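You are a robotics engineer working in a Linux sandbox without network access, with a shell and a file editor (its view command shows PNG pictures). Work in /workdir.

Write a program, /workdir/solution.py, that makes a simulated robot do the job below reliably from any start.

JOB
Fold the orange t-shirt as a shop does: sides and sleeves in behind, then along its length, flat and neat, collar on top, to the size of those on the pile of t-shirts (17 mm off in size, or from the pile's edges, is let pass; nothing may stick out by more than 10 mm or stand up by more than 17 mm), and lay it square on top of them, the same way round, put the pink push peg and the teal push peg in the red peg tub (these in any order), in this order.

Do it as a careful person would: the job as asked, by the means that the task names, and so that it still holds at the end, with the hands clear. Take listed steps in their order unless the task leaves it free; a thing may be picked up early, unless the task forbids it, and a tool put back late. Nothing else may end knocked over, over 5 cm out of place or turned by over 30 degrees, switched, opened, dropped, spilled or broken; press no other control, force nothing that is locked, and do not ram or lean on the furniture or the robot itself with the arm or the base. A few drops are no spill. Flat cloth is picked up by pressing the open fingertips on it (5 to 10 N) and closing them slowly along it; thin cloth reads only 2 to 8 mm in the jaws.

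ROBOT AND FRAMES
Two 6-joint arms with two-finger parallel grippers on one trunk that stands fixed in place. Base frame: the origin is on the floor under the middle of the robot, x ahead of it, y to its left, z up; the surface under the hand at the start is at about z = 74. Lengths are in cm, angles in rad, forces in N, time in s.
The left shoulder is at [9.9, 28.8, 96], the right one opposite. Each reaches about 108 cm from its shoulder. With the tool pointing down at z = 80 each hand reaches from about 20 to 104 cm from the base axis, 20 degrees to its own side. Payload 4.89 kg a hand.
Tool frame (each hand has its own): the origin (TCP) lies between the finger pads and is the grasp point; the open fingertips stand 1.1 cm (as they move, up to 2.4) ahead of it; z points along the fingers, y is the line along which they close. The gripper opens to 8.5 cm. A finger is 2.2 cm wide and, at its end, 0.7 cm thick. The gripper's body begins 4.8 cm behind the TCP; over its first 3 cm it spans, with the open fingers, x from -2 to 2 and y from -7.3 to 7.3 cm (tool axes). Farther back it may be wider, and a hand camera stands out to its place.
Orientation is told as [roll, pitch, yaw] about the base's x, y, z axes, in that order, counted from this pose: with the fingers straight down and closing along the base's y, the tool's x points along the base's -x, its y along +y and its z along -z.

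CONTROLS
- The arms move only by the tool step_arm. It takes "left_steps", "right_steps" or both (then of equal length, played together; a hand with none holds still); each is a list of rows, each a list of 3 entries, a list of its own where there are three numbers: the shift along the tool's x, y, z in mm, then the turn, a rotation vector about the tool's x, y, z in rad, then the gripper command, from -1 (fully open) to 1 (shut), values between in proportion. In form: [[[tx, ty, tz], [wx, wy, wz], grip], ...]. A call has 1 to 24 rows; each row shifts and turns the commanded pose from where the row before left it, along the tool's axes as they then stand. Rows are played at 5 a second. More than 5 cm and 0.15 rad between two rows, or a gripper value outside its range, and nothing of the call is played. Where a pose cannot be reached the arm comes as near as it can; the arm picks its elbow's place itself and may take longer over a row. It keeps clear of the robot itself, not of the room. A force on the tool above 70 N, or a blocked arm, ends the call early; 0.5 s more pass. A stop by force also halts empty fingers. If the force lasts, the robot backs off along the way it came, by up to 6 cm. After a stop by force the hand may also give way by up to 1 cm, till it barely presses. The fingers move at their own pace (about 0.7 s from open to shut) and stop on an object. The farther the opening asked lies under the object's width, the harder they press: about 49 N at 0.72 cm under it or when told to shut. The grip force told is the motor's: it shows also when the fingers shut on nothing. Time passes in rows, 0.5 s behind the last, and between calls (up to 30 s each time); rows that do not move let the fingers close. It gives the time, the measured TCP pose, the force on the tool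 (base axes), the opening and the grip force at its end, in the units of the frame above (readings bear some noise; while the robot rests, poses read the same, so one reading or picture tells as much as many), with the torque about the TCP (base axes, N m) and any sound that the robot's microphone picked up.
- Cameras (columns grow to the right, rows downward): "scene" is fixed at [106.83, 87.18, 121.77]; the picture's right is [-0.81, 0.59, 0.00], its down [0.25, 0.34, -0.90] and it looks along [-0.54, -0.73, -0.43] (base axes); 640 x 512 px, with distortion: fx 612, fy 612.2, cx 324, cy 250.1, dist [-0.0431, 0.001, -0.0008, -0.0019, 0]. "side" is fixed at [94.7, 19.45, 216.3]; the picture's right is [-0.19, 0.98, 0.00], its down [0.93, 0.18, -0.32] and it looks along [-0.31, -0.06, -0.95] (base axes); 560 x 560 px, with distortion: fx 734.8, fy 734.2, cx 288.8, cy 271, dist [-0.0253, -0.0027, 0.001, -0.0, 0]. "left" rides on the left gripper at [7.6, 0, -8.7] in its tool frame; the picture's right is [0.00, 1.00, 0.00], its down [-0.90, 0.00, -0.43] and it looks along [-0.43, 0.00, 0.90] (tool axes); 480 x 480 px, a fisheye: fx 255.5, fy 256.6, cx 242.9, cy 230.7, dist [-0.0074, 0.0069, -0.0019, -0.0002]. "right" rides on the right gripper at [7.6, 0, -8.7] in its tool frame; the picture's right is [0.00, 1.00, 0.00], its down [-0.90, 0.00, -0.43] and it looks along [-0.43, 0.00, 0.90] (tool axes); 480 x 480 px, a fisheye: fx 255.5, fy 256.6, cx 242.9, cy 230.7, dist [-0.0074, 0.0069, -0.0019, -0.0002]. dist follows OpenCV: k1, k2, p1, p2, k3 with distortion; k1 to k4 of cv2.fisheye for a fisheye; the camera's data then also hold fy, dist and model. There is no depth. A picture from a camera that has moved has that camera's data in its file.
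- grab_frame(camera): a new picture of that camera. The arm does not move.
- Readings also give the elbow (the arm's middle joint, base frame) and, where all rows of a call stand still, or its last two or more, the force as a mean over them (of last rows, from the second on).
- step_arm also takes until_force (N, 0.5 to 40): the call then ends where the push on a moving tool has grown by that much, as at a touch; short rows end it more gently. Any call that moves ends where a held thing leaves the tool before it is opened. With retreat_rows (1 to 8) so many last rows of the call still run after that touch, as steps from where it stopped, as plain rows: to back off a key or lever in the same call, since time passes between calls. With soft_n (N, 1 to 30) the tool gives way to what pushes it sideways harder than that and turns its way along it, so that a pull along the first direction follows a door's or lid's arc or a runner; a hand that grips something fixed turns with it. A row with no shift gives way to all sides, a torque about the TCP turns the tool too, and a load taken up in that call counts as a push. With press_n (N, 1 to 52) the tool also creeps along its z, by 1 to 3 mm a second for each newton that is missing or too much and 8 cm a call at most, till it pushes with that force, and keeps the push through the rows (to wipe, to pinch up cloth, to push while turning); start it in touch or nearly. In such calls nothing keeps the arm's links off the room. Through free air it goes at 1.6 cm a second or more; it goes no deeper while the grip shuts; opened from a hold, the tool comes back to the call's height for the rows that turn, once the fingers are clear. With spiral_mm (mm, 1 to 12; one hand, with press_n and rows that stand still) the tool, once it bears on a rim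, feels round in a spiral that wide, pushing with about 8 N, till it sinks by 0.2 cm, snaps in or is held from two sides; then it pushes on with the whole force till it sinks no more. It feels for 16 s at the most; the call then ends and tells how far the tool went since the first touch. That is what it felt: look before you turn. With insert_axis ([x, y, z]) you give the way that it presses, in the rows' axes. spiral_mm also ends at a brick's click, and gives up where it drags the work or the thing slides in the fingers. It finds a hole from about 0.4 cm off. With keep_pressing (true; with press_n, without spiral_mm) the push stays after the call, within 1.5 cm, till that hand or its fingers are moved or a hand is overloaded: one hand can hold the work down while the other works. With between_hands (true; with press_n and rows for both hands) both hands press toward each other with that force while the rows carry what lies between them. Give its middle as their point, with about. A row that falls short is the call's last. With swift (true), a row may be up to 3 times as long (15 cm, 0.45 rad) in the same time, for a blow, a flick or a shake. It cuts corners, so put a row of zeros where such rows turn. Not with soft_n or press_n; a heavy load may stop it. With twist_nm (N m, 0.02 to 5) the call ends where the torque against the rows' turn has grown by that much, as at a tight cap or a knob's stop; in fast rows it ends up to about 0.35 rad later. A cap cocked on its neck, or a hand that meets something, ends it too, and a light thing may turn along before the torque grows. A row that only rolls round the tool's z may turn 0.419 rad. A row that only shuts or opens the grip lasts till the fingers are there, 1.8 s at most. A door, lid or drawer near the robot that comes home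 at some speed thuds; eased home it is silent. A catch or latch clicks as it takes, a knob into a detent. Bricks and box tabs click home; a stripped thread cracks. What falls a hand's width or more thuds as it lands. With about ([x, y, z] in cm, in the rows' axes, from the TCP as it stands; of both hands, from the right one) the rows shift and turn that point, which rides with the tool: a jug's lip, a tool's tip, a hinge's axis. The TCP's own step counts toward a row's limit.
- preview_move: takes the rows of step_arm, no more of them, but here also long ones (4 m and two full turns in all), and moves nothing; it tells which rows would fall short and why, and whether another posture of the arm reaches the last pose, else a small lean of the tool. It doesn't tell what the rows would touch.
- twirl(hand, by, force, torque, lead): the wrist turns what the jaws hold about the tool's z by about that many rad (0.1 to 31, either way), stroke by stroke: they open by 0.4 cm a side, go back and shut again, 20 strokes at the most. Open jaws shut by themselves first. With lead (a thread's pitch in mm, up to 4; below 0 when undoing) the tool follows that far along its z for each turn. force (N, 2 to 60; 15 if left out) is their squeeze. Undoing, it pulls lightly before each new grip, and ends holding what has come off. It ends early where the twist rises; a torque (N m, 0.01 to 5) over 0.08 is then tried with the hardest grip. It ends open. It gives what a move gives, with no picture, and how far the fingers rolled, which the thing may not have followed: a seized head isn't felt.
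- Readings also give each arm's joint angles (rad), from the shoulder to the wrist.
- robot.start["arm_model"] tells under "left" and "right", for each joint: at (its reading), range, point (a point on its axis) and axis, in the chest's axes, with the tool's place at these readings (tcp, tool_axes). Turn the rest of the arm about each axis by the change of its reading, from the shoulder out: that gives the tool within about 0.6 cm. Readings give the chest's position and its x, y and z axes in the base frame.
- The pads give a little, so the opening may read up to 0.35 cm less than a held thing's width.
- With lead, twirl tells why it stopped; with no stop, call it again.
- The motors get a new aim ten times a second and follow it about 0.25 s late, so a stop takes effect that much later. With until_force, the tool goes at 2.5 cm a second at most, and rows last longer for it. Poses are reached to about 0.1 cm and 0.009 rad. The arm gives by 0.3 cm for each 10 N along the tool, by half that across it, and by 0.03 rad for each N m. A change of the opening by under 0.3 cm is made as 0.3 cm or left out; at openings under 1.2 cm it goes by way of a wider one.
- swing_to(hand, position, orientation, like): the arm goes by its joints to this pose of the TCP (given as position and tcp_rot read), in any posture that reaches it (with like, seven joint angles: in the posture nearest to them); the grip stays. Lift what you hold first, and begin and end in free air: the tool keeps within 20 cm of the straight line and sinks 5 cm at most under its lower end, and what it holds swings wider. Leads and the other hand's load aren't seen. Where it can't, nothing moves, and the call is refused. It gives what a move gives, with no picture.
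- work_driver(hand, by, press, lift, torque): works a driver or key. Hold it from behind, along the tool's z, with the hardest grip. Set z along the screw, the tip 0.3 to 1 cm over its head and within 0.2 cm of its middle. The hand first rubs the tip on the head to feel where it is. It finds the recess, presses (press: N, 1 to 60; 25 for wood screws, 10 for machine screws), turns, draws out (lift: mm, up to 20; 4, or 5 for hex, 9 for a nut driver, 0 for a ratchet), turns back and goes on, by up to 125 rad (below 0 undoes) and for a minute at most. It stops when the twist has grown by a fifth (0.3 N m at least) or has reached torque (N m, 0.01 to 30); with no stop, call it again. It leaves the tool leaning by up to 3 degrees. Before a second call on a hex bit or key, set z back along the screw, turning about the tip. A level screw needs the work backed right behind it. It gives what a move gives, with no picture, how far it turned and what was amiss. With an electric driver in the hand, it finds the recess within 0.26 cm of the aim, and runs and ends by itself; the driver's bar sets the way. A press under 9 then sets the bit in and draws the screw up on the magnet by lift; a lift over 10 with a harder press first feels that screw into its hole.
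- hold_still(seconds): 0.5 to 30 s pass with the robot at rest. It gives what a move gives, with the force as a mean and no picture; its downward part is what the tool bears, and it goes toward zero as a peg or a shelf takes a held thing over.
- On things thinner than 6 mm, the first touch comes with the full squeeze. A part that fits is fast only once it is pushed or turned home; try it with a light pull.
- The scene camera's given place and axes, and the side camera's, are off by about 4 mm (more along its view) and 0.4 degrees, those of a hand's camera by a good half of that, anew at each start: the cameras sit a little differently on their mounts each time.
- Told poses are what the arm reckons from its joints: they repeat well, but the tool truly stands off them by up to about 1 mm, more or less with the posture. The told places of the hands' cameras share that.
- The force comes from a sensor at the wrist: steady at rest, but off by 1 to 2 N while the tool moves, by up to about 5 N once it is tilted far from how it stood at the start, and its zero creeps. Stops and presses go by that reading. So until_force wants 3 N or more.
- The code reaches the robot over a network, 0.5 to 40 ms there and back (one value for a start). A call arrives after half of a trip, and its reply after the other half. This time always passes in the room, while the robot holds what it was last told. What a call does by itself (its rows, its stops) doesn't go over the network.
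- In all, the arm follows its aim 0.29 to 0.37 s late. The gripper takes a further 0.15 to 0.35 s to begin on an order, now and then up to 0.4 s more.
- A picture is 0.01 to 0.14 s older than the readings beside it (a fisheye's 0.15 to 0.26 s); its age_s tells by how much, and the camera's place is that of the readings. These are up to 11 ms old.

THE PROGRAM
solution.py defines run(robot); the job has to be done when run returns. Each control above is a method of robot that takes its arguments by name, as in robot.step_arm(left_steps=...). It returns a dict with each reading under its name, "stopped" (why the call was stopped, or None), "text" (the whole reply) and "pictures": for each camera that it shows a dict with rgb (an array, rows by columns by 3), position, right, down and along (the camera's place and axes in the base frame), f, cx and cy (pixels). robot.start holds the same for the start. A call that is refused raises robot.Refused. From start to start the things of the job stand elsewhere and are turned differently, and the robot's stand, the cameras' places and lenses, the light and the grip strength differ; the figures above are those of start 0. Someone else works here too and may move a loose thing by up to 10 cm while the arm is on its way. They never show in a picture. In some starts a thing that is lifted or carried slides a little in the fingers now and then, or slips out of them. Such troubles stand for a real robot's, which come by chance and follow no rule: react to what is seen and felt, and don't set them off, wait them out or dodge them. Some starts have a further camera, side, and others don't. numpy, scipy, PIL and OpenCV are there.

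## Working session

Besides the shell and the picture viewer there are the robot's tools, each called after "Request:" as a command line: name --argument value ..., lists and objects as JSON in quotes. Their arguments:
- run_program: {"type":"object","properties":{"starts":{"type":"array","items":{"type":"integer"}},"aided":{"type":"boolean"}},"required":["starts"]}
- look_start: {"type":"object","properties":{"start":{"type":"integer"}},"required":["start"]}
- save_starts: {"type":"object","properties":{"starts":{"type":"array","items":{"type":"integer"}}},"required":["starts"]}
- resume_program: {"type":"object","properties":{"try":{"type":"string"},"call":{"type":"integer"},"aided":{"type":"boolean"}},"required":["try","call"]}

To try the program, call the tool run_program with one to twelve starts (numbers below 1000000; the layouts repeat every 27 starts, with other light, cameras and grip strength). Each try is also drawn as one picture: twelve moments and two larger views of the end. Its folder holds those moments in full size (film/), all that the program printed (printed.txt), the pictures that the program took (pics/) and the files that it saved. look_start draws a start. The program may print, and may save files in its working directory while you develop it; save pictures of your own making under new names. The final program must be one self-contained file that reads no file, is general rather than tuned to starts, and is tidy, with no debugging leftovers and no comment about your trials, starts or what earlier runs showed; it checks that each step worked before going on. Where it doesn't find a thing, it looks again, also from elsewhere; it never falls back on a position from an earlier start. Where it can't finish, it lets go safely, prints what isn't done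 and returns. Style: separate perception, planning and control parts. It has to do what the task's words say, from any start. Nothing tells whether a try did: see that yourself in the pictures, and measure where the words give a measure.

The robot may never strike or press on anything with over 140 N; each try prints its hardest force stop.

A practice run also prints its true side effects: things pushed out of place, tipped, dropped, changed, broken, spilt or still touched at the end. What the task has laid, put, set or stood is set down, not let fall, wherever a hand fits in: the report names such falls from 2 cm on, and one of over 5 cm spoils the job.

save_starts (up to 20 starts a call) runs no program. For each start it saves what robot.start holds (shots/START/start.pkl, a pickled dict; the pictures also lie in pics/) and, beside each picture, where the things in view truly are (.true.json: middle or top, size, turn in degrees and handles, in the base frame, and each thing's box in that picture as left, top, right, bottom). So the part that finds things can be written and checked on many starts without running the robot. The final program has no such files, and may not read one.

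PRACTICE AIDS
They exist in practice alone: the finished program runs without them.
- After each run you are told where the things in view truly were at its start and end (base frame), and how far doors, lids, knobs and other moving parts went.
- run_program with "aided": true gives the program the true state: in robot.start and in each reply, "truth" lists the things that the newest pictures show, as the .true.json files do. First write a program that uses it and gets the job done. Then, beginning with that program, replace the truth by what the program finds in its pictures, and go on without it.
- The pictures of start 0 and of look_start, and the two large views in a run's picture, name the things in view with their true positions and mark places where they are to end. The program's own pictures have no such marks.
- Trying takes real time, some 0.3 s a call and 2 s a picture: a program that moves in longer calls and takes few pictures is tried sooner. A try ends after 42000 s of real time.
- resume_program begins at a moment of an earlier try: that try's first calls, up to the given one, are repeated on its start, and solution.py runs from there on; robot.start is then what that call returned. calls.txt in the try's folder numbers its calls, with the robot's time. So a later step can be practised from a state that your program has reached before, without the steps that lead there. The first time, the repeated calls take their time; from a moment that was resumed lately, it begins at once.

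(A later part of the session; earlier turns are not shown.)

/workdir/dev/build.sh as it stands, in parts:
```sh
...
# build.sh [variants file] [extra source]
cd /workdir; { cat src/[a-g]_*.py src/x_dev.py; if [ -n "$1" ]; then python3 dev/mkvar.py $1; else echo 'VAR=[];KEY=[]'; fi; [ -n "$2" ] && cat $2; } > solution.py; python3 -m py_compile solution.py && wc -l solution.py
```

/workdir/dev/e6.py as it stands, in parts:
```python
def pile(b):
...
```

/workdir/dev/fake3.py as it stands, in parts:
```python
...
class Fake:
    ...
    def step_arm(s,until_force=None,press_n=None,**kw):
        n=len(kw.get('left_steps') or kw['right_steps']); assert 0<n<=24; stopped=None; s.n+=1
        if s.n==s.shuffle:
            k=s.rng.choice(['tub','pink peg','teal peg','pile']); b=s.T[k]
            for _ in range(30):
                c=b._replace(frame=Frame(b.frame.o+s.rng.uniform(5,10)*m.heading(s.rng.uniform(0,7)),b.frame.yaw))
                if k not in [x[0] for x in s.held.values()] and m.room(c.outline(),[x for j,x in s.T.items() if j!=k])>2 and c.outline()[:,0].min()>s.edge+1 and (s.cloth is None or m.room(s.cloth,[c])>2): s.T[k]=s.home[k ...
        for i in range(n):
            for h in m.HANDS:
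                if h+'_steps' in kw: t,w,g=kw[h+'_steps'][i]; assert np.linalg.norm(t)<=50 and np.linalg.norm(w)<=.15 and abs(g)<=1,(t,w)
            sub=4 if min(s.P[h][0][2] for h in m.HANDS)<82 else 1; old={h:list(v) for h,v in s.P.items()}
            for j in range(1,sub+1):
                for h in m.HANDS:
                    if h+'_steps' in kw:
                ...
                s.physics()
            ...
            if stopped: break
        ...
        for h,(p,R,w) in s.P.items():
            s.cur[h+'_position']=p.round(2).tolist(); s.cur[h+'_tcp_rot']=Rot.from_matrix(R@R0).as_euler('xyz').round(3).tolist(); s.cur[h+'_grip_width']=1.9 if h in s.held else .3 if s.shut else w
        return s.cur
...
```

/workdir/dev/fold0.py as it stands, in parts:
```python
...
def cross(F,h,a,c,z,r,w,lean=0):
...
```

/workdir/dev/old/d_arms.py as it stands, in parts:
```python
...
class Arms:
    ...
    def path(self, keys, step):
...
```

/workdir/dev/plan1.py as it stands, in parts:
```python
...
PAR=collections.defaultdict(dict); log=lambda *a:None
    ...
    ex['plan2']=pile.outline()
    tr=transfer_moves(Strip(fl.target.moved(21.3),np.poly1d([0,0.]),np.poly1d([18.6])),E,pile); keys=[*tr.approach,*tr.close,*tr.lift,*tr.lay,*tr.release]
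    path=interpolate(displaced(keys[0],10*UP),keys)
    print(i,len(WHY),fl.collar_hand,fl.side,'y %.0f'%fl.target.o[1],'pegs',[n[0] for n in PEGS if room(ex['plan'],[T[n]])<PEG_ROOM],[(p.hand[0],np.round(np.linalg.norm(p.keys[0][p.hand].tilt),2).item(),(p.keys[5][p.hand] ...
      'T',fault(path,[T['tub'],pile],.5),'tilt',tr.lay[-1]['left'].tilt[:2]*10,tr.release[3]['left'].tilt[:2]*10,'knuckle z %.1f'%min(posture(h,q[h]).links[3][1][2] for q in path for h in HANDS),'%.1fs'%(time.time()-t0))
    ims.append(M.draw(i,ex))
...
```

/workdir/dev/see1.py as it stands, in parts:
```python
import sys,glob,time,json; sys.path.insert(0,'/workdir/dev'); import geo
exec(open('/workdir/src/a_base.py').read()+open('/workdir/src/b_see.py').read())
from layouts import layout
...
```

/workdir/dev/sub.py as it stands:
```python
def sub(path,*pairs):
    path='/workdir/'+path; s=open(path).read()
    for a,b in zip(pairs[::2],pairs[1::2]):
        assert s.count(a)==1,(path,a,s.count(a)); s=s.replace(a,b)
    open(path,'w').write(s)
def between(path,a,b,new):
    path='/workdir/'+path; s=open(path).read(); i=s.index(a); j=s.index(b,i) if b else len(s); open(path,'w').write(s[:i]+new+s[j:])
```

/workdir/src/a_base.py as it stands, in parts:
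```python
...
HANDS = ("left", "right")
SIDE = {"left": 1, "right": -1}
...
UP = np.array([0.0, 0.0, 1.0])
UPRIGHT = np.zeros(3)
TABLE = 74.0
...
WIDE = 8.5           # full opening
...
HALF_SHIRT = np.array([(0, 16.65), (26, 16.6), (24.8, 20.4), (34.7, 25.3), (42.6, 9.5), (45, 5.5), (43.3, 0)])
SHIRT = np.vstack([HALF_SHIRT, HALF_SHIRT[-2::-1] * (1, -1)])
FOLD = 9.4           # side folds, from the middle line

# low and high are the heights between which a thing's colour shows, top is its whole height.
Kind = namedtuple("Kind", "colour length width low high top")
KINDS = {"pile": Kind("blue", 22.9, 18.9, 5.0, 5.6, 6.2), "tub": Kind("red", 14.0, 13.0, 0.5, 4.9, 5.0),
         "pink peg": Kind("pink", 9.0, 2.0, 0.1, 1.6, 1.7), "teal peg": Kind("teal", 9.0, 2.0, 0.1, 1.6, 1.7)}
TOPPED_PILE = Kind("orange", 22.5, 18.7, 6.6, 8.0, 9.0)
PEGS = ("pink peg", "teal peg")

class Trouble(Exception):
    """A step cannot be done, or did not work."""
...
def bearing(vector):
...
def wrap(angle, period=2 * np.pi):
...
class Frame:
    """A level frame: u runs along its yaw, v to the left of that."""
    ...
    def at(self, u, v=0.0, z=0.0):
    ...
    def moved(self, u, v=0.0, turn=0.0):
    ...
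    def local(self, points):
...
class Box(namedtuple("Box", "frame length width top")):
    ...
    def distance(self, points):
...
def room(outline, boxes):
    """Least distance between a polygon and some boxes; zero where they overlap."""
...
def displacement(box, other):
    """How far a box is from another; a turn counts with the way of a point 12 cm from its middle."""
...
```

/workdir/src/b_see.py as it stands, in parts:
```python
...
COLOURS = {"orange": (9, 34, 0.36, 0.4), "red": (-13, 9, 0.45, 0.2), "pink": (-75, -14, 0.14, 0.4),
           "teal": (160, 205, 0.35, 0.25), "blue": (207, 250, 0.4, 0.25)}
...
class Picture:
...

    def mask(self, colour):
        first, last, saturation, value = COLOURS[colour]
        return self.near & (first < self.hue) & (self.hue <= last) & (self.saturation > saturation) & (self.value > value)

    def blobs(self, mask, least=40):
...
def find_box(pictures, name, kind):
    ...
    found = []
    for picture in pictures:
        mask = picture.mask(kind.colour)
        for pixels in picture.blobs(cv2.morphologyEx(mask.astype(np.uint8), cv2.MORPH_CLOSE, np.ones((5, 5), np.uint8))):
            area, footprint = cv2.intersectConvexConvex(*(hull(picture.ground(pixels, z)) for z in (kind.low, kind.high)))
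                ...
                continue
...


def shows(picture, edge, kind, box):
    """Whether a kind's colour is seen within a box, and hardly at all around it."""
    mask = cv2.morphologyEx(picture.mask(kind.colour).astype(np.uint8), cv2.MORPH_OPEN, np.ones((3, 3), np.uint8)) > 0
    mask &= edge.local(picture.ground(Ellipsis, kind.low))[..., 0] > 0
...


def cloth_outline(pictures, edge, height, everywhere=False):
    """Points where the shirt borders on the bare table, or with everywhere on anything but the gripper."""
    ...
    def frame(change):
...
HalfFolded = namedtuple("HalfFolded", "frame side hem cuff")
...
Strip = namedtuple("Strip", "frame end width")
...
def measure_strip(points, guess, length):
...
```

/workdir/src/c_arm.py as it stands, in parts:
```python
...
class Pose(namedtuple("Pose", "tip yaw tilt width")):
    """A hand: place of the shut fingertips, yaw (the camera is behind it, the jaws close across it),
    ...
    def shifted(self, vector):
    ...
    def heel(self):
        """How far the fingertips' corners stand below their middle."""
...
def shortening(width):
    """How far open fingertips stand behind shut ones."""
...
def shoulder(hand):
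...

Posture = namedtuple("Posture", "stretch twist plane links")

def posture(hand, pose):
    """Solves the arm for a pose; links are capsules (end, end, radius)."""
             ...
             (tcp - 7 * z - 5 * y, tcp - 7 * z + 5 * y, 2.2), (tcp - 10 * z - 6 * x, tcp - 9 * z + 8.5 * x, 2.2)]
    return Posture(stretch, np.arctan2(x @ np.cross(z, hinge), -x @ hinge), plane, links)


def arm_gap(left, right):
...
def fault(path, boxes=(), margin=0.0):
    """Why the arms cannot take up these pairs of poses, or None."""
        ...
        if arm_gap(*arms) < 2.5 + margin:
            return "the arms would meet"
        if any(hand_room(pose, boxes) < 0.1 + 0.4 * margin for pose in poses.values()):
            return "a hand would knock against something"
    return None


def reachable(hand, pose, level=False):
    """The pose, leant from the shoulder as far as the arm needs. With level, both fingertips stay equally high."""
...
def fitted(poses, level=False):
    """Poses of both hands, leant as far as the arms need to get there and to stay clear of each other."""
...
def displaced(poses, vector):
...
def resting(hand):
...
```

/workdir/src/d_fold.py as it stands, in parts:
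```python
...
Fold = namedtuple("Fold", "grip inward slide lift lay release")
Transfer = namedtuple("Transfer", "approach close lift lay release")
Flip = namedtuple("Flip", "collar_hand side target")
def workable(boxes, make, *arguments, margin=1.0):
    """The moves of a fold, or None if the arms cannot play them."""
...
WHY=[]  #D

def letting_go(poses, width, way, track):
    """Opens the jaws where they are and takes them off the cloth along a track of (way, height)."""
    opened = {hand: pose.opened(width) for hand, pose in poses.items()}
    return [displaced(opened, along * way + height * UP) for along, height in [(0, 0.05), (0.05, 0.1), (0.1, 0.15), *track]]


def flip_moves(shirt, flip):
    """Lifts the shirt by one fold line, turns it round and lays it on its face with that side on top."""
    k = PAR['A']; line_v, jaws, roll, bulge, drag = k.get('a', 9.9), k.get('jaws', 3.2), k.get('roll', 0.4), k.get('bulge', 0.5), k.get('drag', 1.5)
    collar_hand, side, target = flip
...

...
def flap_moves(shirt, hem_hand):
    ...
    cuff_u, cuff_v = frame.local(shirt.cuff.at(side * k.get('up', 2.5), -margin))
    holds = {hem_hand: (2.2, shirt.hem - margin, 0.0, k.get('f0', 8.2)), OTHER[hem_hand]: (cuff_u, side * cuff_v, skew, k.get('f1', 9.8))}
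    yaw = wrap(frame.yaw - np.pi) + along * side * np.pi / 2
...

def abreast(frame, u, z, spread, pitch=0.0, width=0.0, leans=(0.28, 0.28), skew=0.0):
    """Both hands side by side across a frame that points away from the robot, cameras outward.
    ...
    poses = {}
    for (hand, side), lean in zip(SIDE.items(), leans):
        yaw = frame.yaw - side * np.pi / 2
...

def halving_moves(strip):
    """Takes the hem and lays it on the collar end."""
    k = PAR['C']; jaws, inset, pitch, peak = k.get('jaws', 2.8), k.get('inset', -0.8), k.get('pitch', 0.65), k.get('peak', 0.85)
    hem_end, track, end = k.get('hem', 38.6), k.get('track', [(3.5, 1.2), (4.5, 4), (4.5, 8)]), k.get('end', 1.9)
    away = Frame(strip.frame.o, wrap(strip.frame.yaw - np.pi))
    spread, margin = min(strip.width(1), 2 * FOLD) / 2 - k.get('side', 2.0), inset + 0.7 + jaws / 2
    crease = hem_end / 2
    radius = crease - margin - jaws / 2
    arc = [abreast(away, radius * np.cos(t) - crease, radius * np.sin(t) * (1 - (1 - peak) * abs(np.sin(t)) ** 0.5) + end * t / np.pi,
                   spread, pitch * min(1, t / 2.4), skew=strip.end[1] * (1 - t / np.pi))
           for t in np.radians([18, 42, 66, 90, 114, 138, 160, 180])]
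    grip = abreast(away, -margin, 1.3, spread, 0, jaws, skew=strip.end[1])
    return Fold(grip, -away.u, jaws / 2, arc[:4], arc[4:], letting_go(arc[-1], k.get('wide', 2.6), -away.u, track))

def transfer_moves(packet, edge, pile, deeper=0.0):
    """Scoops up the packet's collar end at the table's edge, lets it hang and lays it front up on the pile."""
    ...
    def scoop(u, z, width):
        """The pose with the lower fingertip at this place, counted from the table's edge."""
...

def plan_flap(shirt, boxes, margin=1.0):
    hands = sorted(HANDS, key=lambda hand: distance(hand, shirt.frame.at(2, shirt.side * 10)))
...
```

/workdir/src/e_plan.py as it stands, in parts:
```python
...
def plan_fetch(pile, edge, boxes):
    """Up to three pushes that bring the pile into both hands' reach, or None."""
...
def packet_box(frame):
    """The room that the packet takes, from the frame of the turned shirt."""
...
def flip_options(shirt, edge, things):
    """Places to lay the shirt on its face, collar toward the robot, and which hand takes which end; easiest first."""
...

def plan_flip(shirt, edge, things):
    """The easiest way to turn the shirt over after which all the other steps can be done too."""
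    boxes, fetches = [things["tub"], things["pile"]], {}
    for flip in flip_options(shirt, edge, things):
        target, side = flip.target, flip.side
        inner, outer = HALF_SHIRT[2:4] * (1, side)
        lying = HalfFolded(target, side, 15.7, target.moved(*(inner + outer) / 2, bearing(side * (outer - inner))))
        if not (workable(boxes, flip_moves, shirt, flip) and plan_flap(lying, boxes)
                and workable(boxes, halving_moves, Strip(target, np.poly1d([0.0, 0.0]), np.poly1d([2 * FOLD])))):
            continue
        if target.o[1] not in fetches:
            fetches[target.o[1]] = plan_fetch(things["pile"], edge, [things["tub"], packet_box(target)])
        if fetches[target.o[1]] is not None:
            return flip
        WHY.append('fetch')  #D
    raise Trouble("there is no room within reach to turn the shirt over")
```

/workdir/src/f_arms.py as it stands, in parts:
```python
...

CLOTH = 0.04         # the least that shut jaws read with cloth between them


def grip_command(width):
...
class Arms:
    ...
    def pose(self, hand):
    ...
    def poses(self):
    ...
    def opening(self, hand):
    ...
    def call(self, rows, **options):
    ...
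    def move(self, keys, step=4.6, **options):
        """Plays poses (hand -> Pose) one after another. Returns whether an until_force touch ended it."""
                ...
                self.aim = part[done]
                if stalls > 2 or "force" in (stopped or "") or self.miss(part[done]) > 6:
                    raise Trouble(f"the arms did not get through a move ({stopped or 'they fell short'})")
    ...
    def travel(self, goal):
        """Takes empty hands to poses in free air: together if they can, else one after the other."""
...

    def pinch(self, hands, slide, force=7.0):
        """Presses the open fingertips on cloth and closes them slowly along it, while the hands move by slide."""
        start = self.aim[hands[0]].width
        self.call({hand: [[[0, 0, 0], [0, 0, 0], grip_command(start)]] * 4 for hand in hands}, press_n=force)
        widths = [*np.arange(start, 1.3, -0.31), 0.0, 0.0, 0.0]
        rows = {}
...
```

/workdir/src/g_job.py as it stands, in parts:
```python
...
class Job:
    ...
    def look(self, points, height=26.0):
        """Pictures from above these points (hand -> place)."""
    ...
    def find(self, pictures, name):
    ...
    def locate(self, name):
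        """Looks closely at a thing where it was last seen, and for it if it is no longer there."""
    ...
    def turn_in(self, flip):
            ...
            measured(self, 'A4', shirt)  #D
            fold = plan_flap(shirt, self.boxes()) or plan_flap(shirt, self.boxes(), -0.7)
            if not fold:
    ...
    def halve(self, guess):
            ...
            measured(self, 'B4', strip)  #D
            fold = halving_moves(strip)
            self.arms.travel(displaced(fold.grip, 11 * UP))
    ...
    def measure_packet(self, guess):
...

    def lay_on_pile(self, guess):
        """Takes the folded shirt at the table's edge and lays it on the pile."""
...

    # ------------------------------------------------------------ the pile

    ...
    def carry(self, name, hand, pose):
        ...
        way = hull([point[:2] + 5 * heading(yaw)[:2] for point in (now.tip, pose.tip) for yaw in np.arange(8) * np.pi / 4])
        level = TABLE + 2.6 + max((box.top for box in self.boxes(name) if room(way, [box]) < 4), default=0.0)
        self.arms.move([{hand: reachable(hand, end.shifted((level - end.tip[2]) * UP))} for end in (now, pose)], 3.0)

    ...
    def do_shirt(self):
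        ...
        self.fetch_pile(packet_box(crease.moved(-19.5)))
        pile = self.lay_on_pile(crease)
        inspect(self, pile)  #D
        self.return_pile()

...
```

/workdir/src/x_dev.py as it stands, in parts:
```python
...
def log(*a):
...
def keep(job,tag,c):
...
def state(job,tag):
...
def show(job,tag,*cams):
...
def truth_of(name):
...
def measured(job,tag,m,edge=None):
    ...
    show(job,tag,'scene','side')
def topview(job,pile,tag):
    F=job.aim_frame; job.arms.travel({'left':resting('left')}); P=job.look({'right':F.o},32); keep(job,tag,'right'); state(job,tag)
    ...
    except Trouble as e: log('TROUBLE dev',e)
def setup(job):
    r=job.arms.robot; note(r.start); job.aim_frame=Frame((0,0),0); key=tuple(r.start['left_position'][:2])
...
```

```bash
cd /workdir; cp -r src dev/old/src_018; cat > /tmp/ed1.py <<'EOF'
from sub import sub, between
# ---------------- base
sub('src/a_base.py',
'FOLD = 9.4 ','FOLD = 9.2 ',
'''Kind = namedtuple("Kind", "colour length width low high top")
KINDS = {"pile": Kind("blue", 22.9, 18.9, 5.0, 5.6, 6.2), "tub": Kind("red", 14.0, 13.0, 0.5, 4.9, 5.0),
         "pink peg": Kind("pink", 9.0, 2.0, 0.1, 1.6, 1.7), "teal peg": Kind("teal", 9.0, 2.0, 0.1, 1.6, 1.7)}
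TOPPED_PILE = Kind("orange", 22.5, 18.7, 6.6, 8.0, 9.0)
''','''Kind = namedtuple("Kind", "colours length width low high top")
KINDS = {"pile": Kind(["blue"], 22.9, 18.9, 5.0, 5.6, 6.2), "tub": Kind(["red"], 14.0, 13.0, 0.5, 4.9, 5.0),
         "pink peg": Kind(["pink"], 9.0, 2.0, 0.1, 1.6, 1.7), "teal peg": Kind(["teal"], 9.0, 2.0, 0.1, 1.6, 1.7)}
TOPPED_PILE = Kind(["blue", "orange"], 22.9, 18.9, 5.3, 7.4, 9.0)
''')
# ---------------- perception
sub('src/b_see.py',
'''    def mask(self, colour):
        first, last, saturation, value = COLOURS[colour]
        return self.near & (first < self.hue) & (self.hue <= last) & (self.saturation > saturation) & (self.value > value)
''','''    def mask(self, *colours):
        return self.near & np.any([(first < self.hue) & (self.hue <= last) & (self.saturation > saturation) & (self.value > value)
                                   for first, last, saturation, value in map(COLOURS.get, colours)], axis=0)
''',
'mask = picture.mask(kind.colour)\n','mask = picture.mask(*kind.colours)\n',
'picture.mask(kind.colour).astype','picture.mask(*kind.colours).astype')
open('/workdir/src/b_see.py','a').write('''

def measure_laid(points, top):
    """The folded shirt on the pile, from the frame of the pile's top: a frame in its middle, and its length at either shoulder."""
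    points = points[np.all(abs(top.local(points)) < (16, 14), axis=1)]
    crease = measure_strip(points, top.moved(-11.2), 18).frame
    u, v = crease.local(points).T
    lengths = [np.percentile(np.append(u[(1.5 < side * v) & (side * v < 7.5) & (u > 12)], 0), 85) for side in (1, -1)]
    return crease.moved(max(lengths) / 2), lengths
''')
# ---------------- arm model
sub('src/c_arm.py',
'''Posture = namedtuple("Posture", "stretch twist plane links")''','''Posture = namedtuple("Posture", "stretch twist plane links trunk_gap")''',
'''    return Posture(stretch, np.arctan2(x @ np.cross(z, hinge), -x @ hinge), plane, links)''',
'''    trunk_gap = np.hypot(max(knuckle[0] - 16, 0), max(knuckle[2] - 80, 0)) - 6.15
    return Posture(stretch, np.arctan2(x @ np.cross(z, hinge), -x @ hinge), plane, links, trunk_gap)''',
'''            return "the arms would meet"
''','''            return "the arms would meet"
        if any(arm.trunk_gap < 0.3 * margin for arm in arms):
            return "a wrist would meet the trunk"
''')
# ---------------- folds
sub('src/d_fold.py',
'''Transfer = namedtuple("Transfer", "approach close lift lay release")''',
'''# hang is the length of the packet below the fingers, spread their distance from its middle line.
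Scoop = namedtuple("Scoop", "approach close lift hang spread")
Laying = namedtuple("Laying", "bring lay release")''',
'''def letting_go(poses, width, way, track):
    """Opens the jaws where they are and takes them off the cloth along a track of (way, height)."""
    opened = {hand: pose.opened(width) for hand, pose in poses.items()}
    return [displaced(opened, along * way + height * UP) for along, height in [(0, 0.05), (0.05, 0.1), (0.1, 0.15), *track]]
''','''def letting_go(poses, width, way, track, converge=0.0):
    """Opens the jaws where they are and takes them off the cloth along a track of (way, height), each slanting toward the other."""
    ways = {hand: way - SIDE[hand] * converge * np.cross(UP, way) for hand in HANDS}
    return [fitted({hand: pose.opened(width).shifted(along * ways[hand] + height * UP - pose.heel()) for hand, pose in poses.items()})
            for along, height in [(0, 0.05), (0.05, 0.1), (0.1, 0.15), *track]]
''',
"k.get('a', 9.9)","k.get('a', 9.5)","k.get('f0', 8.2)","k.get('f0', 8.0)","k.get('f1', 9.8)","k.get('f1', 9.6)",
'''def halving_moves(strip):
    """Takes the hem and lays it on the collar end."""''','''def from_edge(frame, edge):
    """A frame at the table's edge that points away from the robot, and the distance from there to a frame that points back."""
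    away = Frame(frame.o, wrap(frame.yaw - np.pi))
    depth = edge.local(away.o)[0] / (away.u @ edge.u)
    return away.moved(-depth), depth


def halving_moves(strip, edge):
    """Takes the hem and lays it on the collar end, just over the table's edge."""''',
'''    hem_end, track, end = k.get('hem', 38.6), k.get('track', [(3.5, 1.2), (4.5, 4), (4.5, 8)]), k.get('end', 1.9)
    away = Frame(strip.frame.o, wrap(strip.frame.yaw - np.pi))
''','''    track, end = k.get('track', [(3.5, 1.2), (4.5, 4), (4.5, 8)]), k.get('end', 1.9)
    away, depth = from_edge(strip.frame, edge)
    away = away.moved(depth)
''','crease = hem_end / 2',"crease = (depth + k.get('hem', 0.8)) / 2")
between('src/d_fold.py','def transfer_moves','def plan_flap','''def scoop_moves(packet, edge, deeper=0.0):
    """Takes all layers of the packet where they overhang the table's edge, and lifts it until it hangs."""
    k = PAR['T']; lean = k.get('lean', 0.08)
    away, depth = from_edge(packet.frame, edge)
    spread, skew = np.clip(packet.width(depth), 16.5, 20) / 2 - k.get('side', 1.2), np.tan(away.yaw - edge.yaw)

    def jaws(u, z, width):
        """The poses with the lower fingertips at this place, counted from the table's edge."""
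        back = shortening(width)
        return abreast(away, u + back * np.sin(pitch) + width / 2 * np.cos(pitch), z - back * np.cos(pitch) + width / 2 * np.sin(pitch),
                       spread, pitch, width, (lean, lean), skew)

    for pitch in np.arange(k.get('pitch', 0.9), 0.5, -0.02):
        approach = [jaws(u, z, WIDE) for u, z in k.get('way', ((-5.5, 0), (-4.2, -3.0), (-2.2, -3.0), (-0.9, -2.0)))]
        if all(posture(hand, pose).trunk_gap > 0.4 for poses in approach for hand, pose in poses.items()):
            break
    bite, hang = k.get('bite', 0.9) + deeper, depth - 1.75 - deeper
    close = [jaws(-0.6, -0.9, 6.5), jaws(-0.5, 0.5, 4.2), jaws(bite / 2 - 0.2, 0.7, 2.4), jaws(bite, 0.7, 1.2), *[jaws(bite, 0.7, 0.0)] * 3]
    lift = [abreast(away, depth - hang * np.cos(t), 0.7 + hang * np.sin(t), spread, pitch * (1 - t / 1.9), 0, [lean + 0.08 * t] * 2)
            for t in (0.3, 0.7, 1.1, 1.5)]
    return Scoop(approach, close, lift + [abreast(away, depth, hang + KINDS["pile"].top + 4, spread, 0.15)], hang, spread)


def pile_top(pile):
    return Frame(pile.frame.at(0.45), pile.frame.yaw, TABLE + pile.top)


def laying_moves(scoop, pile):
    """Sets the hanging packet's fold on the pile's near edge, lays it down away from there and strokes the collar flat."""
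    k = PAR['T']; drag = k.get('drag', 3.5)
    near, hang, spread = pile_top(pile).moved(k.get('near', -11.2)), scoop.hang, scoop.spread
    lay = [abreast(near, -2.5, hang - drag + 0.5, spread, 0.1)]
    lay += [abreast(near, (hang - drag) * np.cos(t) - 0.5, (hang - drag) * np.sin(t) + 1.2 * np.cos(t), spread)
            for t in np.radians([80, 62, 44, 26, 12])]
    lay.append(abreast(near, hang - k.get('short', 0.6), k.get('end', 1.3), spread))
    release = letting_go(lay[-1], k.get('wide', 3.4), near.u, k.get('track', [(4.0, 1.4), (5.2, 1.0), (5.2, -0.2), (5.2, 4), (4.5, 9)]), k.get('conv', 0.35))
    return Laying([abreast(near, -4.5, hang + 4, spread, 0.15)], lay, release)


def spread_fingers(frame, u, z):
    """Both hands, open, with the four fingertips at this height around a place on a frame's middle line."""
    return abreast(frame, u, z - shortening(WIDE), 6.5, 0, WIDE)


def squaring_moves(laid, top):
    """The fingertips of both hands bear on the folded shirt and slide it to the middle of the pile's top."""
    way, turn = laid.local(top.o), wrap(top.yaw - laid.yaw)
    gain = 1 + 0.5 / max(np.linalg.norm(way) + 6.5 * abs(turn), 1.0)
    goal = laid.moved(*(gain * way), gain * turn)
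    return [spread_fingers(frame, 0, z) for frame, z in ((laid, 9), (laid, PAR['N'].get('z', 0.4)), (goal, PAR['N'].get('z', 0.4)), (goal, 9))]


''')
sub('src/d_fold.py','leans=(0.28, 0.28), skew=0.0):','lean=0.2, skew=0.0):',
'    for (hand, side), lean in zip(SIDE.items(), leans):','    for hand, side in SIDE.items():',
'(lean, lean), skew)','lean, skew)','[lean + 0.08 * t] * 2)','lean + 0.08 * t)',
'spread, pitch * min(1, t / 2.4), skew=','spread, pitch * min(1, t / 2.4), 0, 0.28, ',
'spread, 0, jaws, skew=strip.end[1])','spread, 0, jaws, 0.28, strip.end[1])')
between('src/d_fold.py','def plan_flap','','''def plan_flap(shirt, boxes, margins):
    """The moves that turn the open side in, with the first of these margins that can be kept, or None."""
    hands = sorted(HANDS, key=lambda hand: distance(hand, shirt.frame.at(2, shirt.side * 10)))
    return next(filter(None, (workable(boxes, flap_moves, shirt, hand, margin=margin) for margin in margins for hand in hands)), None)
''')
between('src/e_plan.py','def plan_flip','','''def plan_flip(shirt, edge, things):
    """The easiest way to turn the shirt over after which all the other steps can be done too."""
    boxes, fetches = [things["tub"], things["pile"]], {}
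    for margin, flip in product((2.0, 1.0), flip_options(shirt, edge, things)):
        target, side = flip.target, flip.side
        inner, outer = HALF_SHIRT[2:4] * (1, side)
        lying = HalfFolded(target, side, 16.3, target.moved(*(inner + outer) / 2, bearing(side * (outer - inner))))
        if not (workable(boxes, flip_moves, shirt, flip, margin=margin) and plan_flap(lying, boxes, [margin])
                and workable(boxes, halving_moves, Strip(target, np.poly1d([0.0, 0.0]), np.poly1d([2 * FOLD])), edge)):
            continue
        if target.o[1] not in fetches:
            fetches[target.o[1]] = plan_fetch(things["pile"], edge, [things["tub"], packet_box(target)])
        if fetches[target.o[1]] is not None:
            WHY.append('margin %.0f' % margin)  #D
            return flip
        WHY.append('fetch')  #D
    raise Trouble("there is no room within reach to turn the shirt over")
''')
sub('src/f_arms.py','if stalls > 2 or','if stalls > 6 or')
EOF
PYTHONPATH=dev python3 /tmp/ed1.py
python3 - <<'EOF'
import re
s=open('/workdir/dev/plan1.py').read()
s=s.replace("tr=transfer_moves(Strip(fl.target.moved(21.3),np.poly1d([0,0.]),np.poly1d([18.6])),E,pile); keys=[*tr.approach,*tr.close,*tr.lift,*tr.lay,*tr.release]",
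"sc=scoop_moves(Strip(fl.target.moved(21.3),np.poly1d([0,0.]),np.poly1d([18.6])),E); tr=laying_moves(sc,pile); top=pile_top(pile); keys=[*sc.approach,*sc.close,*sc.lift,*tr.bring,*tr.lay,*tr.release,*[spread_fingers(top,u,z) for u,z in((-5,6),(-5,.5),(5,3),(5,.5),(5,9))]]")
s=s.replace("print(i,len(WHY),","print(i,len(WHY),WHY[-1],")
s=s.replace("'knuckle z %.1f'%min(posture(h,q[h]).links[3][1][2] for q in path for h in HANDS)","'pitch %.2f'%np.linalg.norm(sc.approach[0]['left'].tilt),'gap %.1f'%min(posture(h,q[h]).trunk_gap for q in path for h in HANDS)")
s=s.replace("fault(path,[T['tub'],pile],.5)","fault(path,[T['tub']],.5)")
open('/workdir/dev/plan1.py','w').write(s)
EOF
time python3 dev/plan1.py
```

```text
0 9 margin 2 right -1 y 2 pegs [] [] turn 0.00 back [] T None tilt [ 1.9 -2.6] [ 2.6 -3.4] pitch 0.84 gap 0.6 1.8s
1 7 margin 2 left 1 y -4 pegs [] [('r', 0.45, array([-1.9, 16.2]))] turn 0.20 back [('r', 0.45, 0.0)] T the arms would meet tilt [ 1.1 -2.8] [ 2.5 -3.8] pitch 0.90 gap 6.4 1.2s
2 4 margin 2 left 1 y 2 pegs [] [('r', 0.25, array([-15. ,  12.5]))] turn 0.00 back [('r', 0.45, 0.0)] T None tilt [-0.3 -2.4] [ 0.5 -4.3] pitch 0.66 gap 0.5 1.6s
3 5 margin 2 left 1 y 2 pegs ['t'] [('r', 0.08, array([-9.9,  3.4]))] turn 0.00 back [('r', 0.45, 0.0)] T the arms would meet tilt [-0.1 -2.4] [ 0.8 -4.7] pitch 0.90 gap 2.1 0.7s
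4 17 margin 2 left 1 y -1 pegs [] [('r', 0.45, array([-1.1, 24.3]))] turn 0.29 back [('r', 0.45, 0.0)] T the arms would meet tilt [ 0.5 -2.3] [ 1.7 -4.4] pitch 0.90 gap 2.2 3.4s
5 7 margin 2 right -1 y 2 pegs [] [] turn 0.00 back [] T None tilt [ 1.  -1.7] [ 2.2 -3.7] pitch 0.66 gap 0.5 1.9s
6 4 margin 2 left 1 y 2 pegs [] [('r', 0.45, array([-1.5,  8.4]))] turn 0.00 back [('r', 0.45, 0.0)] T None tilt [ 0.7 -2.4] [ 1.8 -4.1] pitch 0.66 gap 0.5 1.5s
7 4 margin 2 left 1 y 1 pegs [] [('r', 0.45, array([-2.9,  8. ]))] turn 0.00 back [('r', 0.45, 0.0)] T None tilt [ 1.2 -2.4] [ 2.3 -3.9] pitch 0.66 gap 0.5 1.5s
8 5 margin 2 left 1 y 1 pegs [] [('r', 0.45, array([-6.1, 14.3]))] turn 0.00 back [('r', 0.45, 0.0)] T the arms would meet tilt [ 0.7 -2.3] [ 2.  -3.7] pitch 0.90 gap 2.2 0.8s
9 9 margin 2 left 1 y 0 pegs [] [('r', 0.45, array([-4.4, 14.9]))] turn 0.00 back [('r', 0.45, 0.0)] T the arms would meet tilt [ 0.7 -2.3] [ 1.9 -3.9] pitch 0.90 gap 2.2 1.5s
10 14 margin 2 left 1 y -1 pegs ['t'] [('r', 0.25, array([-9. ,  3.6]))] turn 0.11 back [('r', 0.45, 0.0)] T the arms would meet tilt [ 0.2 -2.4] [ 1.4 -4.3] pitch 0.90 gap 2.2 2.5s
11 16 margin 2 right 1 y -6 pegs [] [('r', 0.45, array([-3.7, 19.1]))] turn 0.00 back [('r', 0.45, 0.0)] T None tilt [ 0.2 -2.3] [ 1.4 -4.2] pitch 0.86 gap 0.6 3.4s
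12 4 margin 2 left 1 y 5 pegs [] [('r', 0.45, array([-2.5,  7.1]))] turn 0.00 back [('r', 0.45, 0.0)] T None tilt [ 0.8 -2.3] [ 2.2 -3.7] pitch 0.83 gap 0.8 1.3s
13 5 margin 2 left 1 y -3 pegs [] [('r', 0.45, array([-3.3,  5.6]))] turn 0.00 back [('r', 0.45, 0.0)] T None tilt [ 1.5 -2.3] [ 2.6 -3.5] pitch 0.86 gap 0.5 1.2s
14 4 margin 2 left 1 y 4 pegs [] [('r', 0.45, array([-3.8, 14. ]))] turn 0.00 back [('r', 0.45, 0.0)] T None tilt [ 0.6 -2.3] [ 1.9 -3.9] pitch 0.84 gap 0.5 1.2s
15 5 margin 2 right -1 y 2 pegs [] [('r', 0.4, array([-8.4,  1.6]))] turn 0.00 back [('r', 0.45, 0.0)] T None tilt [-0.  -2.3] [ 1.  -4.3] pitch 0.84 gap 0.6 1.2s
16 5 margin 2 left 1 y 1 pegs ['t'] [('r', 0.06, array([-11.9,   3.9]))] turn 0.00 back [('r', 0.45, 0.0)] T the arms would meet tilt [-0.1 -2.4] [ 1.  -4.2] pitch 0.90 gap 2.2 0.7s
17 5 margin 2 left 1 y 1 pegs ['t'] [('r', 0.45, array([-0.8,  7.5]))] turn 0.00 back [('r', 0.45, 0.0)] T the arms would meet tilt [ 0.3 -2.3] [ 1.6 -4.1] pitch 0.90 gap 6.6 0.7s
18 5 margin 2 left 1 y -3 pegs [] [('r', 0.45, array([-2.6,  9.1]))] turn 0.00 back [('r', 0.45, 0.0)] T None tilt [ 0.6 -2.4] [ 1.7 -4. ] pitch 0.86 gap 0.6 1.1s
19 5 margin 2 left 1 y -3 pegs [] [('r', 0.0, array([-10.5,   1. ]))] turn 0.00 back [('r', 0.45, 0.0)] T None tilt [ 0.4 -2.4] [ 1.7 -4.2] pitch 0.86 gap 0.5 1.2s
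20 4 margin 2 left 1 y 1 pegs ['t'] [] turn 0.00 back [] T None tilt [ 0.7 -2.7] [ 1.9 -3.9] pitch 0.78 gap 0.4 0.9s
21 4 margin 2 left 1 y 4 pegs [] [('r', 0.38, array([-12.7,   4.6]))] turn 0.00 back [('r', 0.45, 0.0)] T None tilt [-0.2 -2.5] [ 0.5 -4.2] pitch 0.66 gap 0.6 1.5s
22 14 margin 2 right -1 y 0 pegs [] [('r', 0.45, array([-5.6,  8.9]))] turn 0.00 back [('r', 0.45, 0.0)] T the arms would meet tilt [ 0.9 -2.3] [ 2.2 -3.8] pitch 0.90 gap 2.2 2.5s
23 4 margin 2 left 1 y 2 pegs ['t'] [('r', 0.2, array([-5.4,  1.3]))] turn 0.00 back [('r', 0.45, 0.0)] T None tilt [ 0.1 -2.5] [ 1.2 -4.2] pitch 0.84 gap 0.6 1.2s
24 17 margin 2 left 1 y 0 pegs [] [('r', 0.16, array([-10.6,  26.5]))] turn 0.00 back [('r', 0.45, 0.0)] T the arms would meet tilt [ 0.9 -2.2] [ 2.4 -3.9] pitch 0.90 gap 2.2 3.3s
25 4 margin 2 left 1 y 3 pegs [] [('r', 0.4, array([-7.1,  2.4]))] turn 0.00 back [('r', 0.45, 0.0)] T None tilt [ 0.2 -2.4] [ 1.1 -4.1] pitch 0.66 gap 0.5 1.5s
26 4 margin 2 right -1 y -1 pegs [] [('r', 0.45, array([-3.3, 14.1]))] turn 0.00 back [('r', 0.45, 0.0)] T None tilt [ 0.8 -2.3] [ 1.9 -4.1] pitch 0.73 gap 0.5 1.6s
real	0m44.325s
user	0m43.976s
sys	0m0.355s
```

```bash
cd /workdir; cat > /tmp/t1.py <<'EOF'
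import sys; sys.path.insert(0,'/workdir/dev'); from plan1 import *
np.set_printoptions(precision=2,suppress=True)
for ex,y in ((40.8,2),(45.8,2),(50.8,1),(55.8,-4)):
  E=Frame((ex,0),0); T=E.moved(38,y,np.pi)
  for lean in (0.0,0.08,0.14,0.2):
    PAR['T']={'lean':lean}
    sc=scoop_moves(Strip(T.moved(21.3),np.poly1d([0,0.]),np.poly1d([18.4])),E)
    print(ex,lean,'tilt',sc.approach[0]['left'].tilt,sc.approach[2]['left'].tilt,sc.approach[2]['right'].tilt,'trunk',np.array([min(posture(h,q[h]).trunk_gap for h in HANDS) for q in sc.approach]),'arm',np.array([arm_gap(*[posture(h,q[h]) for h in HANDS]) for q in [displaced(sc.approach[0],11*UP),*sc.approach,sc.close[-1],*sc.lift]]))
EOF
python3 /tmp/t1.py
```

```text
40.8 0.0 tilt [ 0.6  -0.42  0.  ] [ 0.6  -0.42  0.  ] [ 0.6 -0.   0. ] trunk [3.04 0.64 1.75 3.34] arm [5.04 5.04 5.04 5.04 5.04 5.04 4.92 5.   5.05 5.09 5.57]
40.8 0.08 tilt [ 0.64 -0.09  0.  ] [ 0.64 -0.09  0.  ] [0.63 0.39 0.  ] trunk [2.86 0.43 1.5  3.07] arm [5.46 5.46 5.46 5.46 5.46 5.46 5.36 5.45 5.52 5.57 5.57]
40.8 0.14 tilt [ 0.65 -0.33  0.  ] [ 0.65 -0.33  0.  ] [0.66 0.15 0.  ] trunk [3.06 0.41 1.29 2.83] arm [5.46 5.46 5.46 5.46 5.46 5.46 5.35 5.45 5.52 6.38 5.57]
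40.8 0.2 tilt [ 0.67 -0.28  0.  ] [ 0.67 -0.28  0.  ] [0.67 0.22 0.  ] trunk [3.19 0.44 1.2  2.71] arm [5.52 5.52 5.52 5.52 5.52 5.52 5.41 6.27 7.14 8.01 5.57]
45.8 0.0 tilt [ 0.74 -0.42  0.  ] [ 0.74 -0.42  0.  ] [ 0.74 -0.    0.  ] trunk [1.8  0.72 2.46 4.03] arm [4.88 4.88 4.88 4.88 4.88 4.88 5.61 4.96 5.04 5.08 5.57]
45.8 0.08 tilt [ 0.75 -0.39  0.  ] [ 0.75 -0.39  0.  ] [0.76 0.09 0.  ] trunk [1.83 0.62 2.32 3.9 ] arm [5.35 5.35 5.35 5.35 5.35 5.35 5.3  5.43 5.51 5.57 5.57]
45.8 0.14 tilt [ 0.77 -0.16  0.  ] [ 0.77 -0.16  0.  ] [0.76 0.33 0.  ] trunk [2.03 0.71 2.22 3.81] arm [5.39 5.39 5.39 5.39 5.39 5.39 5.32 5.44 5.52 6.38 5.57]
45.8 0.2 tilt [ 0.76 -0.28  0.  ] [ 0.76 -0.28  0.  ] [0.77 0.22 0.  ] trunk [2.17 0.61 2.18 3.77] arm [5.5  5.5  5.5  5.5  5.5  5.5  5.41 6.27 7.14 8.01 5.57]
50.8 0.0 tilt [ 0.9 -0.   0. ] [ 0.9 -0.   0. ] [ 0.9 -0.   0. ] trunk [2.63 2.11 3.93 5.43] arm [-0.4  -0.4  -0.4  -0.4  -0.4  -0.4   5.45  4.89  5.01  5.08  5.57]
50.8 0.08 tilt [ 0.9  -0.09  0.  ] [ 0.9  -0.09  0.  ] [0.9  0.09 0.  ] trunk [2.55 2.17 4.02 5.51] arm [1.62 1.62 1.62 1.62 1.62 1.62 5.22 5.39 5.5  5.57 5.57]
50.8 0.14 tilt [ 0.89 -0.16  0.  ] [ 0.89 -0.16  0.  ] [0.89 0.16 0.  ] trunk [2.53 2.28 4.16 5.63] arm [3.18 3.18 3.18 3.18 3.18 3.18 5.29 5.43 5.52 6.38 5.57]
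50.8 0.2 tilt [ 0.89 -0.23  0.  ] [ 0.89 -0.23  0.  ] [0.89 0.23 0.  ] trunk [2.56 2.45 4.35 5.81] arm [4.77 4.77 4.77 4.77 4.77 4.77 5.41 6.27 7.14 8.01 5.57]
55.8 0.0 tilt [ 0.9 -0.   0. ] [ 0.9 -0.   0. ] [ 0.9 -0.   0. ] trunk [ 6.42  6.63  8.56 10.01] arm [-0.4  -0.4  -0.4  -0.4  -0.4  -0.4   5.45  4.89  5.01  5.08  5.57]
55.8 0.08 tilt [ 0.9  -0.09  0.  ] [ 0.9  -0.09  0.  ] [0.9  0.09 0.  ] trunk [ 6.46  6.74  8.68 10.12] arm [1.62 1.62 1.62 1.62 1.62 1.62 5.22 5.39 5.5  5.57 5.57]
55.8 0.14 tilt [ 0.89 -0.16  0.  ] [ 0.89 -0.16  0.  ] [0.89 0.16 0.  ] trunk [ 6.54  6.89  8.83 10.26] arm [3.18 3.18 3.18 3.18 3.18 3.18 5.29 5.43 5.52 6.38 5.57]
55.8 0.2 tilt [ 0.89 -0.23  0.  ] [ 0.89 -0.23  0.  ] [0.89 0.23 0.  ] trunk [ 6.67  7.09  9.04 10.46] arm [4.77 4.77 4.77 4.77 4.77 4.77 5.41 6.27 7.14 8.01 5.57]
```

```bash
cd /workdir; cat > /tmp/ed2.py <<'EOF'
from sub import sub, between
sub('src/d_fold.py',"k.get('lean', 0.08)","k.get('lean', 0.22)",'0, lean + 0.08 * t)\n            for t in (0.3, 0.7, 1.1, 1.5)]',')\n            for t in (0.3, 0.7, 1.1, 1.5)]',
'pitch * (1 - t / 1.9), )\n            for t in','pitch * (1 - t / 1.9)) for t in')
sub('src/f_arms.py',
'''CLOTH = 0.04         # the least that shut jaws read with cloth between them
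''','''CLOTH = 0.04         # the least that shut jaws read with cloth between them
ALL_LAYERS = 0.41    # the least that they read with the whole packet between them
''',
'''    def pinch(self, hands, slide, force=7.0):
        """Presses the open fingertips on cloth and closes them slowly along it, while the hands move by slide."""
        start = self.aim[hands[0]].width
        self.call({hand: [[[0, 0, 0], [0, 0, 0], grip_command(start)]] * 4 for hand in hands}, press_n=force)
''','''    def press(self, hands, force, rows=4):
        self.call({hand: [[[0, 0, 0], [0, 0, 0], grip_command(self.aim[hand].width)]] * rows for hand in hands}, press_n=force)

    def pinch(self, hands, slide, force):
        """Presses the open fingertips on cloth and closes them slowly along it, while the hands move by slide."""
        start = self.aim[hands[0]].width
        self.press(hands, force)
''')
sub('src/g_job.py',
'fold = plan_flap(shirt, self.boxes()) or plan_flap(shirt, self.boxes(), -0.7)','fold = plan_flap(shirt, self.boxes(), (1.5, 0.5, -0.9))',
'fold = halving_moves(strip)','fold = halving_moves(strip, self.edge)',
'''        level = TABLE + 2.6 + max((box.top for box in self.boxes(name) if room(way, [box]) < 4), default=0.0)
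''','''        tops = [box.top for box in self.boxes(name) if room(way, [box]) < 4]
        tops += [4.0 for area in self.cloth if cv2.intersectConvexConvex(way, area)[0] > 0]
        level = TABLE + 2.6 + max(tops, default=0.0)
''',
'''        pile = self.lay_on_pile(crease)
        inspect(self, pile)  #D
''','''        self.neaten(pile_top(self.lay_on_pile(*self.take_packet(crease))))
''')
between('src/g_job.py','    def lay_on_pile','    # ------------------------------------------------------------ the pile','''    def take_packet(self, guess):
        """Takes the folded shirt at the table's edge and lets it hang; returns the scoop and the pile."""
        arms = self.arms
        for attempt, least in enumerate((ALL_LAYERS, ALL_LAYERS, CLOTH, CLOTH)):
            pile = self.locate("pile")
            packet, edge = self.measure_packet(guess)
            measured(self, 'C4', packet, edge)  #D
            scoop = scoop_moves(packet, edge, 0.6 * attempt)
            arms.travel(displaced(scoop.approach[0], 11 * UP))
            arms.move(scoop.approach, 3.0)
            show(self, 'T0', *ALL)  #D
            arms.move(scoop.close, 1.0)
            show(self, 'T1', *ALL); log('measured T1', attempt, [arms.opening(h) for h in HANDS])  #D
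            if min(map(arms.opening, HANDS)) >= least and arms.lift(scoop.lift, 3.2):
                return scoop, pile
            arms.move([*scoop.close[2::-1], *scoop.approach[::-1]], 1.5)
        raise Trouble("the folded shirt could not be taken up")

    def lay_on_pile(self, scoop, pile):
        """Lays the hanging shirt on the pile; returns the pile."""
        arms = self.arms
        arms.loads = dict.fromkeys(HANDS, CLOTH)
        arms.move(laying_moves(scoop, pile).bring, 3.2)
        self.aim_frame = pile_top(pile)  #D
        show(self, 'T2', *ALL)  #D
        with suppress(Trouble):
            seen = self.find(arms.pictures(), "pile")
            log('measured T2', displacement(seen, pile))  #D
            if displacement(seen, pile) > 2.5:
                pile = self.things["pile"] = seen
        laying = laying_moves(scoop, pile)
        arms.move(laying.bring, 3.2)
        arms.loads = {}
        arms.move(laying.lay, 2.2)
        show(self, 'T3', *ALL)  #D
        arms.move(laying.release, 3.0)
        self.cloth, self.kinds["pile"] = [], TOPPED_PILE
        return pile

    def smooth(self, top):
        """Presses the shirt flat at its fold, strokes toward the collar and presses there: at the sides, then in the middle."""
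        arms = self.arms
        for moves in smoothing_moves(top):
            arms.travel({"left": resting("left"), **moves[0][0]})
            for keys in moves[:-1]:
                arms.move(keys, 3.0)
                arms.press(list(keys[-1]), PAR['N'].get('pat', 10.0), 5)
            arms.move(moves[-1])

    def inspect(self, top, tag):
        """Measures the shirt on the pile."""
        self.arms.travel({"left": resting("left")})
        for height in (32, 26):
            pictures = self.look({"right": top.o}, height)
            try:
                laid(self, top, tag, pictures)  #D
                return measure_laid(cloth_outline(pictures, self.edge, 7.3, True), top)
            except Trouble as trouble:
                problem = trouble
        raise problem

    def neaten(self, top):
        """Smooths the shirt on the pile and slides it until it lies square on it."""
        if PAR['N'].get('look', 1): self.inspect(top, 'T4')  #D
        self.smooth(top)
        for smoothed in (1, 2):
            laid, lengths = self.inspect(top, 'N%d' % smoothed)
            if min(lengths) > 20.3 or smoothed == 2:
                break
            self.smooth(top)
        for n in range(3):
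            if np.linalg.norm(top.local(laid.o)) + 11 * abs(wrap(top.yaw - laid.yaw)) < PAR['N'].get('tol', 0.9):
                return
            keys = squaring_moves(laid, top)
            self.arms.travel(keys[0])
            self.arms.move(keys[1:2], 3.0)
            self.arms.move(keys[2:3], 0.5)
            self.arms.move(keys[3:], 3.0)
            laid, lengths = self.inspect(top, 'S%d' % (n + 1))

''')
sub('src/d_fold.py','def squaring_moves','''def smoothing_moves(top):
    """For both hands, then for the right one: the way down to the fold, the stroke to the collar, and the way up."""
    def middle(frame, u, z):
        return {"right": reachable("right", Pose(frame.at(u, 0, z - shortening(WIDE)), frame.yaw + np.pi / 2, UPRIGHT, WIDE), True)}

    k = PAR['N']; z = k.get('stroke', 3.0)
    tracks = [(-4.8, 11), (-4.8, 0.9)], [(-4.8, z), (-3.8, z), (4.8, z), (4.8, 0.9)], [(4.8, 11)]
    return [[[fingers(top, u, z) for u, z in track] for track in tracks] for fingers in (spread_fingers, middle)]


def squaring_moves''')
between('src/x_dev.py','def topview','def setup','''def laid(job,top,tag,P):
    F=job.aim_frame=top; keep(job,tag,'right'); state(job,tag); pts=cloth_outline(P,job.edge,7.3,True); m,L=measure_laid(pts,top); w=measure_strip(pts[np.all(abs(top.local(pts))<(16,14),axis=1)],top.moved(-11.2),18).width
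    t=truth_of('pile'); log('measured',tag,F.local(m.o),'%.1f'%np.degrees(wrap(m.yaw-F.yaw)),'len',np.array(L),'w',w([0,10,20]),'pile',t and (F.local(t[0]),round(t[1]-np.degrees(F.yaw),1)))
    show(job,tag,'scene')
''')
sub('dev/fake3.py',"else .3 if s.shut else w","else .5 if s.shut else w")
EOF
PYTHONPATH=dev python3 /tmp/ed2.py; sed -i 's/laid(self, top, tag, pictures)/laid_dev(self, top, tag, pictures)/' src/g_job.py; sed -i 's/^def laid(job/def laid_dev(job/' src/x_dev.py; dev/build.sh; time python3 dev/fake3.py
```

```text
1474 solution.py
0 t184 calls 85 pics 31 stage 4 pile 0.0 pegs [[0.1, -1.9], [0.0, 1.9]] [] 7s
1 t239 calls 109 pics 44 stage 4 pile 0.5 pegs [[0.0, -1.9], [0.0, 1.9]] [] 9s
2 t243 calls 117 pics 46 stage 4 pile 1.0 pegs [[0.0, -1.9], [0.1, 1.9]] [] 9s
3 t240 calls 115 pics 45 stage 4 pile 0.7 pegs [[0.0, -1.9], [-0.0, 1.9]] [] 8s
4 t238 calls 111 pics 42 stage 4 pile 0.8 pegs [[0.0, -1.9], [0.0, 1.9]] [] 11s
5 t189 calls 84 pics 31 stage 4 pile 0.0 pegs [[-0.0, -1.9], [0.1, 1.9]] [] 7s
6 t232 calls 108 pics 45 stage 4 pile 0.5 pegs [[-0.0, -1.9], [-0.0, 1.9]] [] 8s
7 t209 calls 93 pics 36 stage 4 pile 0.6 pegs [[-0.0, -1.9], [0.0, 1.9]] [] 7s
8 t234 calls 107 pics 41 stage 4 pile 1.1 pegs [[-0.0, 1.9], [0.0, -1.9]] [] 8s
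9 t240 calls 113 pics 42 stage 4 pile 0.8 pegs [[0.0, -1.9], [-0.0, 1.9]] [] 9s
Stopped because an edge of the shirt is not where it should be. Not done: folding the shirt onto the pile; putting the pink peg in the tub; putting the teal peg in the tub.
10 t178 calls 82 pics 30 stage 4 pile 0.6 pegs [[-6.4, -14.8], [103.2, -48.6]] [] 8s
Stopped because there is no free place to lay a peg. Not done: folding the shirt onto the pile; putting the pink peg in the tub; putting the teal peg in the tub.
11 t79 calls 36 pics 12 stage 3 pile 0.0 pegs [[-20.5, 2.9], [50.7, -37.8]] [] 6s
12 t221 calls 103 pics 39 stage 4 pile 0.5 pegs [[0.0, -1.9], [-0.0, 1.9]] [] 7s
13 t248 calls 116 pics 45 stage 4 pile 0.4 pegs [[0.0, -1.9], [-0.0, 1.9]] [] 8s
14 t241 calls 113 pics 42 stage 4 pile 0.7 pegs [[0.0, -1.9], [-0.0, 1.9]] [] 8s
15 t223 calls 104 pics 39 stage 4 pile 0.5 pegs [[0.0, -1.9], [-0.0, 1.9]] ['pile high'] 8s
16 t237 calls 115 pics 45 stage 4 pile 0.7 pegs [[0.0, -1.9], [-0.0, 1.9]] [] 9s
Stopped because an edge of the shirt is not where it should be. Not done: folding the shirt onto the pile; putting the pink peg in the tub; putting the teal peg in the tub.
17 t152 calls 68 pics 25 stage 4 pile 1.7 pegs [[-5.1, -11.2], [101.0, -3.5]] [] 5s
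18 t238 calls 114 pics 45 stage 4 pile 0.7 pegs [[0.0, -1.9], [0.0, 1.9]] [] 8s
19 t204 calls 94 pics 38 stage 4 pile 0.9 pegs [[0.0, -1.9], [0.0, 1.9]] [] 7s
20 t224 calls 107 pics 43 stage 4 pile 0.0 pegs [[-0.0, -1.9], [0.0, 1.9]] [] 7s
21 t235 calls 113 pics 42 stage 4 pile 0.7 pegs [[0.0, 1.9], [0.0, -1.9]] [] 8s
22 t242 calls 115 pics 45 stage 4 pile 0.6 pegs [[-0.0, 1.9], [-0.0, -1.9]] [] 10s
23 t233 calls 115 pics 45 stage 4 pile 0.5 pegs [[-0.0, 1.9], [0.0, -1.9]] [] 8s
24 t230 calls 107 pics 42 stage 4 pile 0.9 pegs [[0.1, 1.9], [-0.0, -1.9]] [] 10s
25 t238 calls 115 pics 45 stage 4 pile 0.6 pegs [[0.0, 1.9], [-0.0, -1.9]] [] 8s
26 t230 calls 103 pics 40 stage 4 pile 0.8 pegs [[-0.0, -1.9], [0.0, 1.9]] [] 8s
real	3m38.599s
user	3m37.227s
sys	0m2.720s
```

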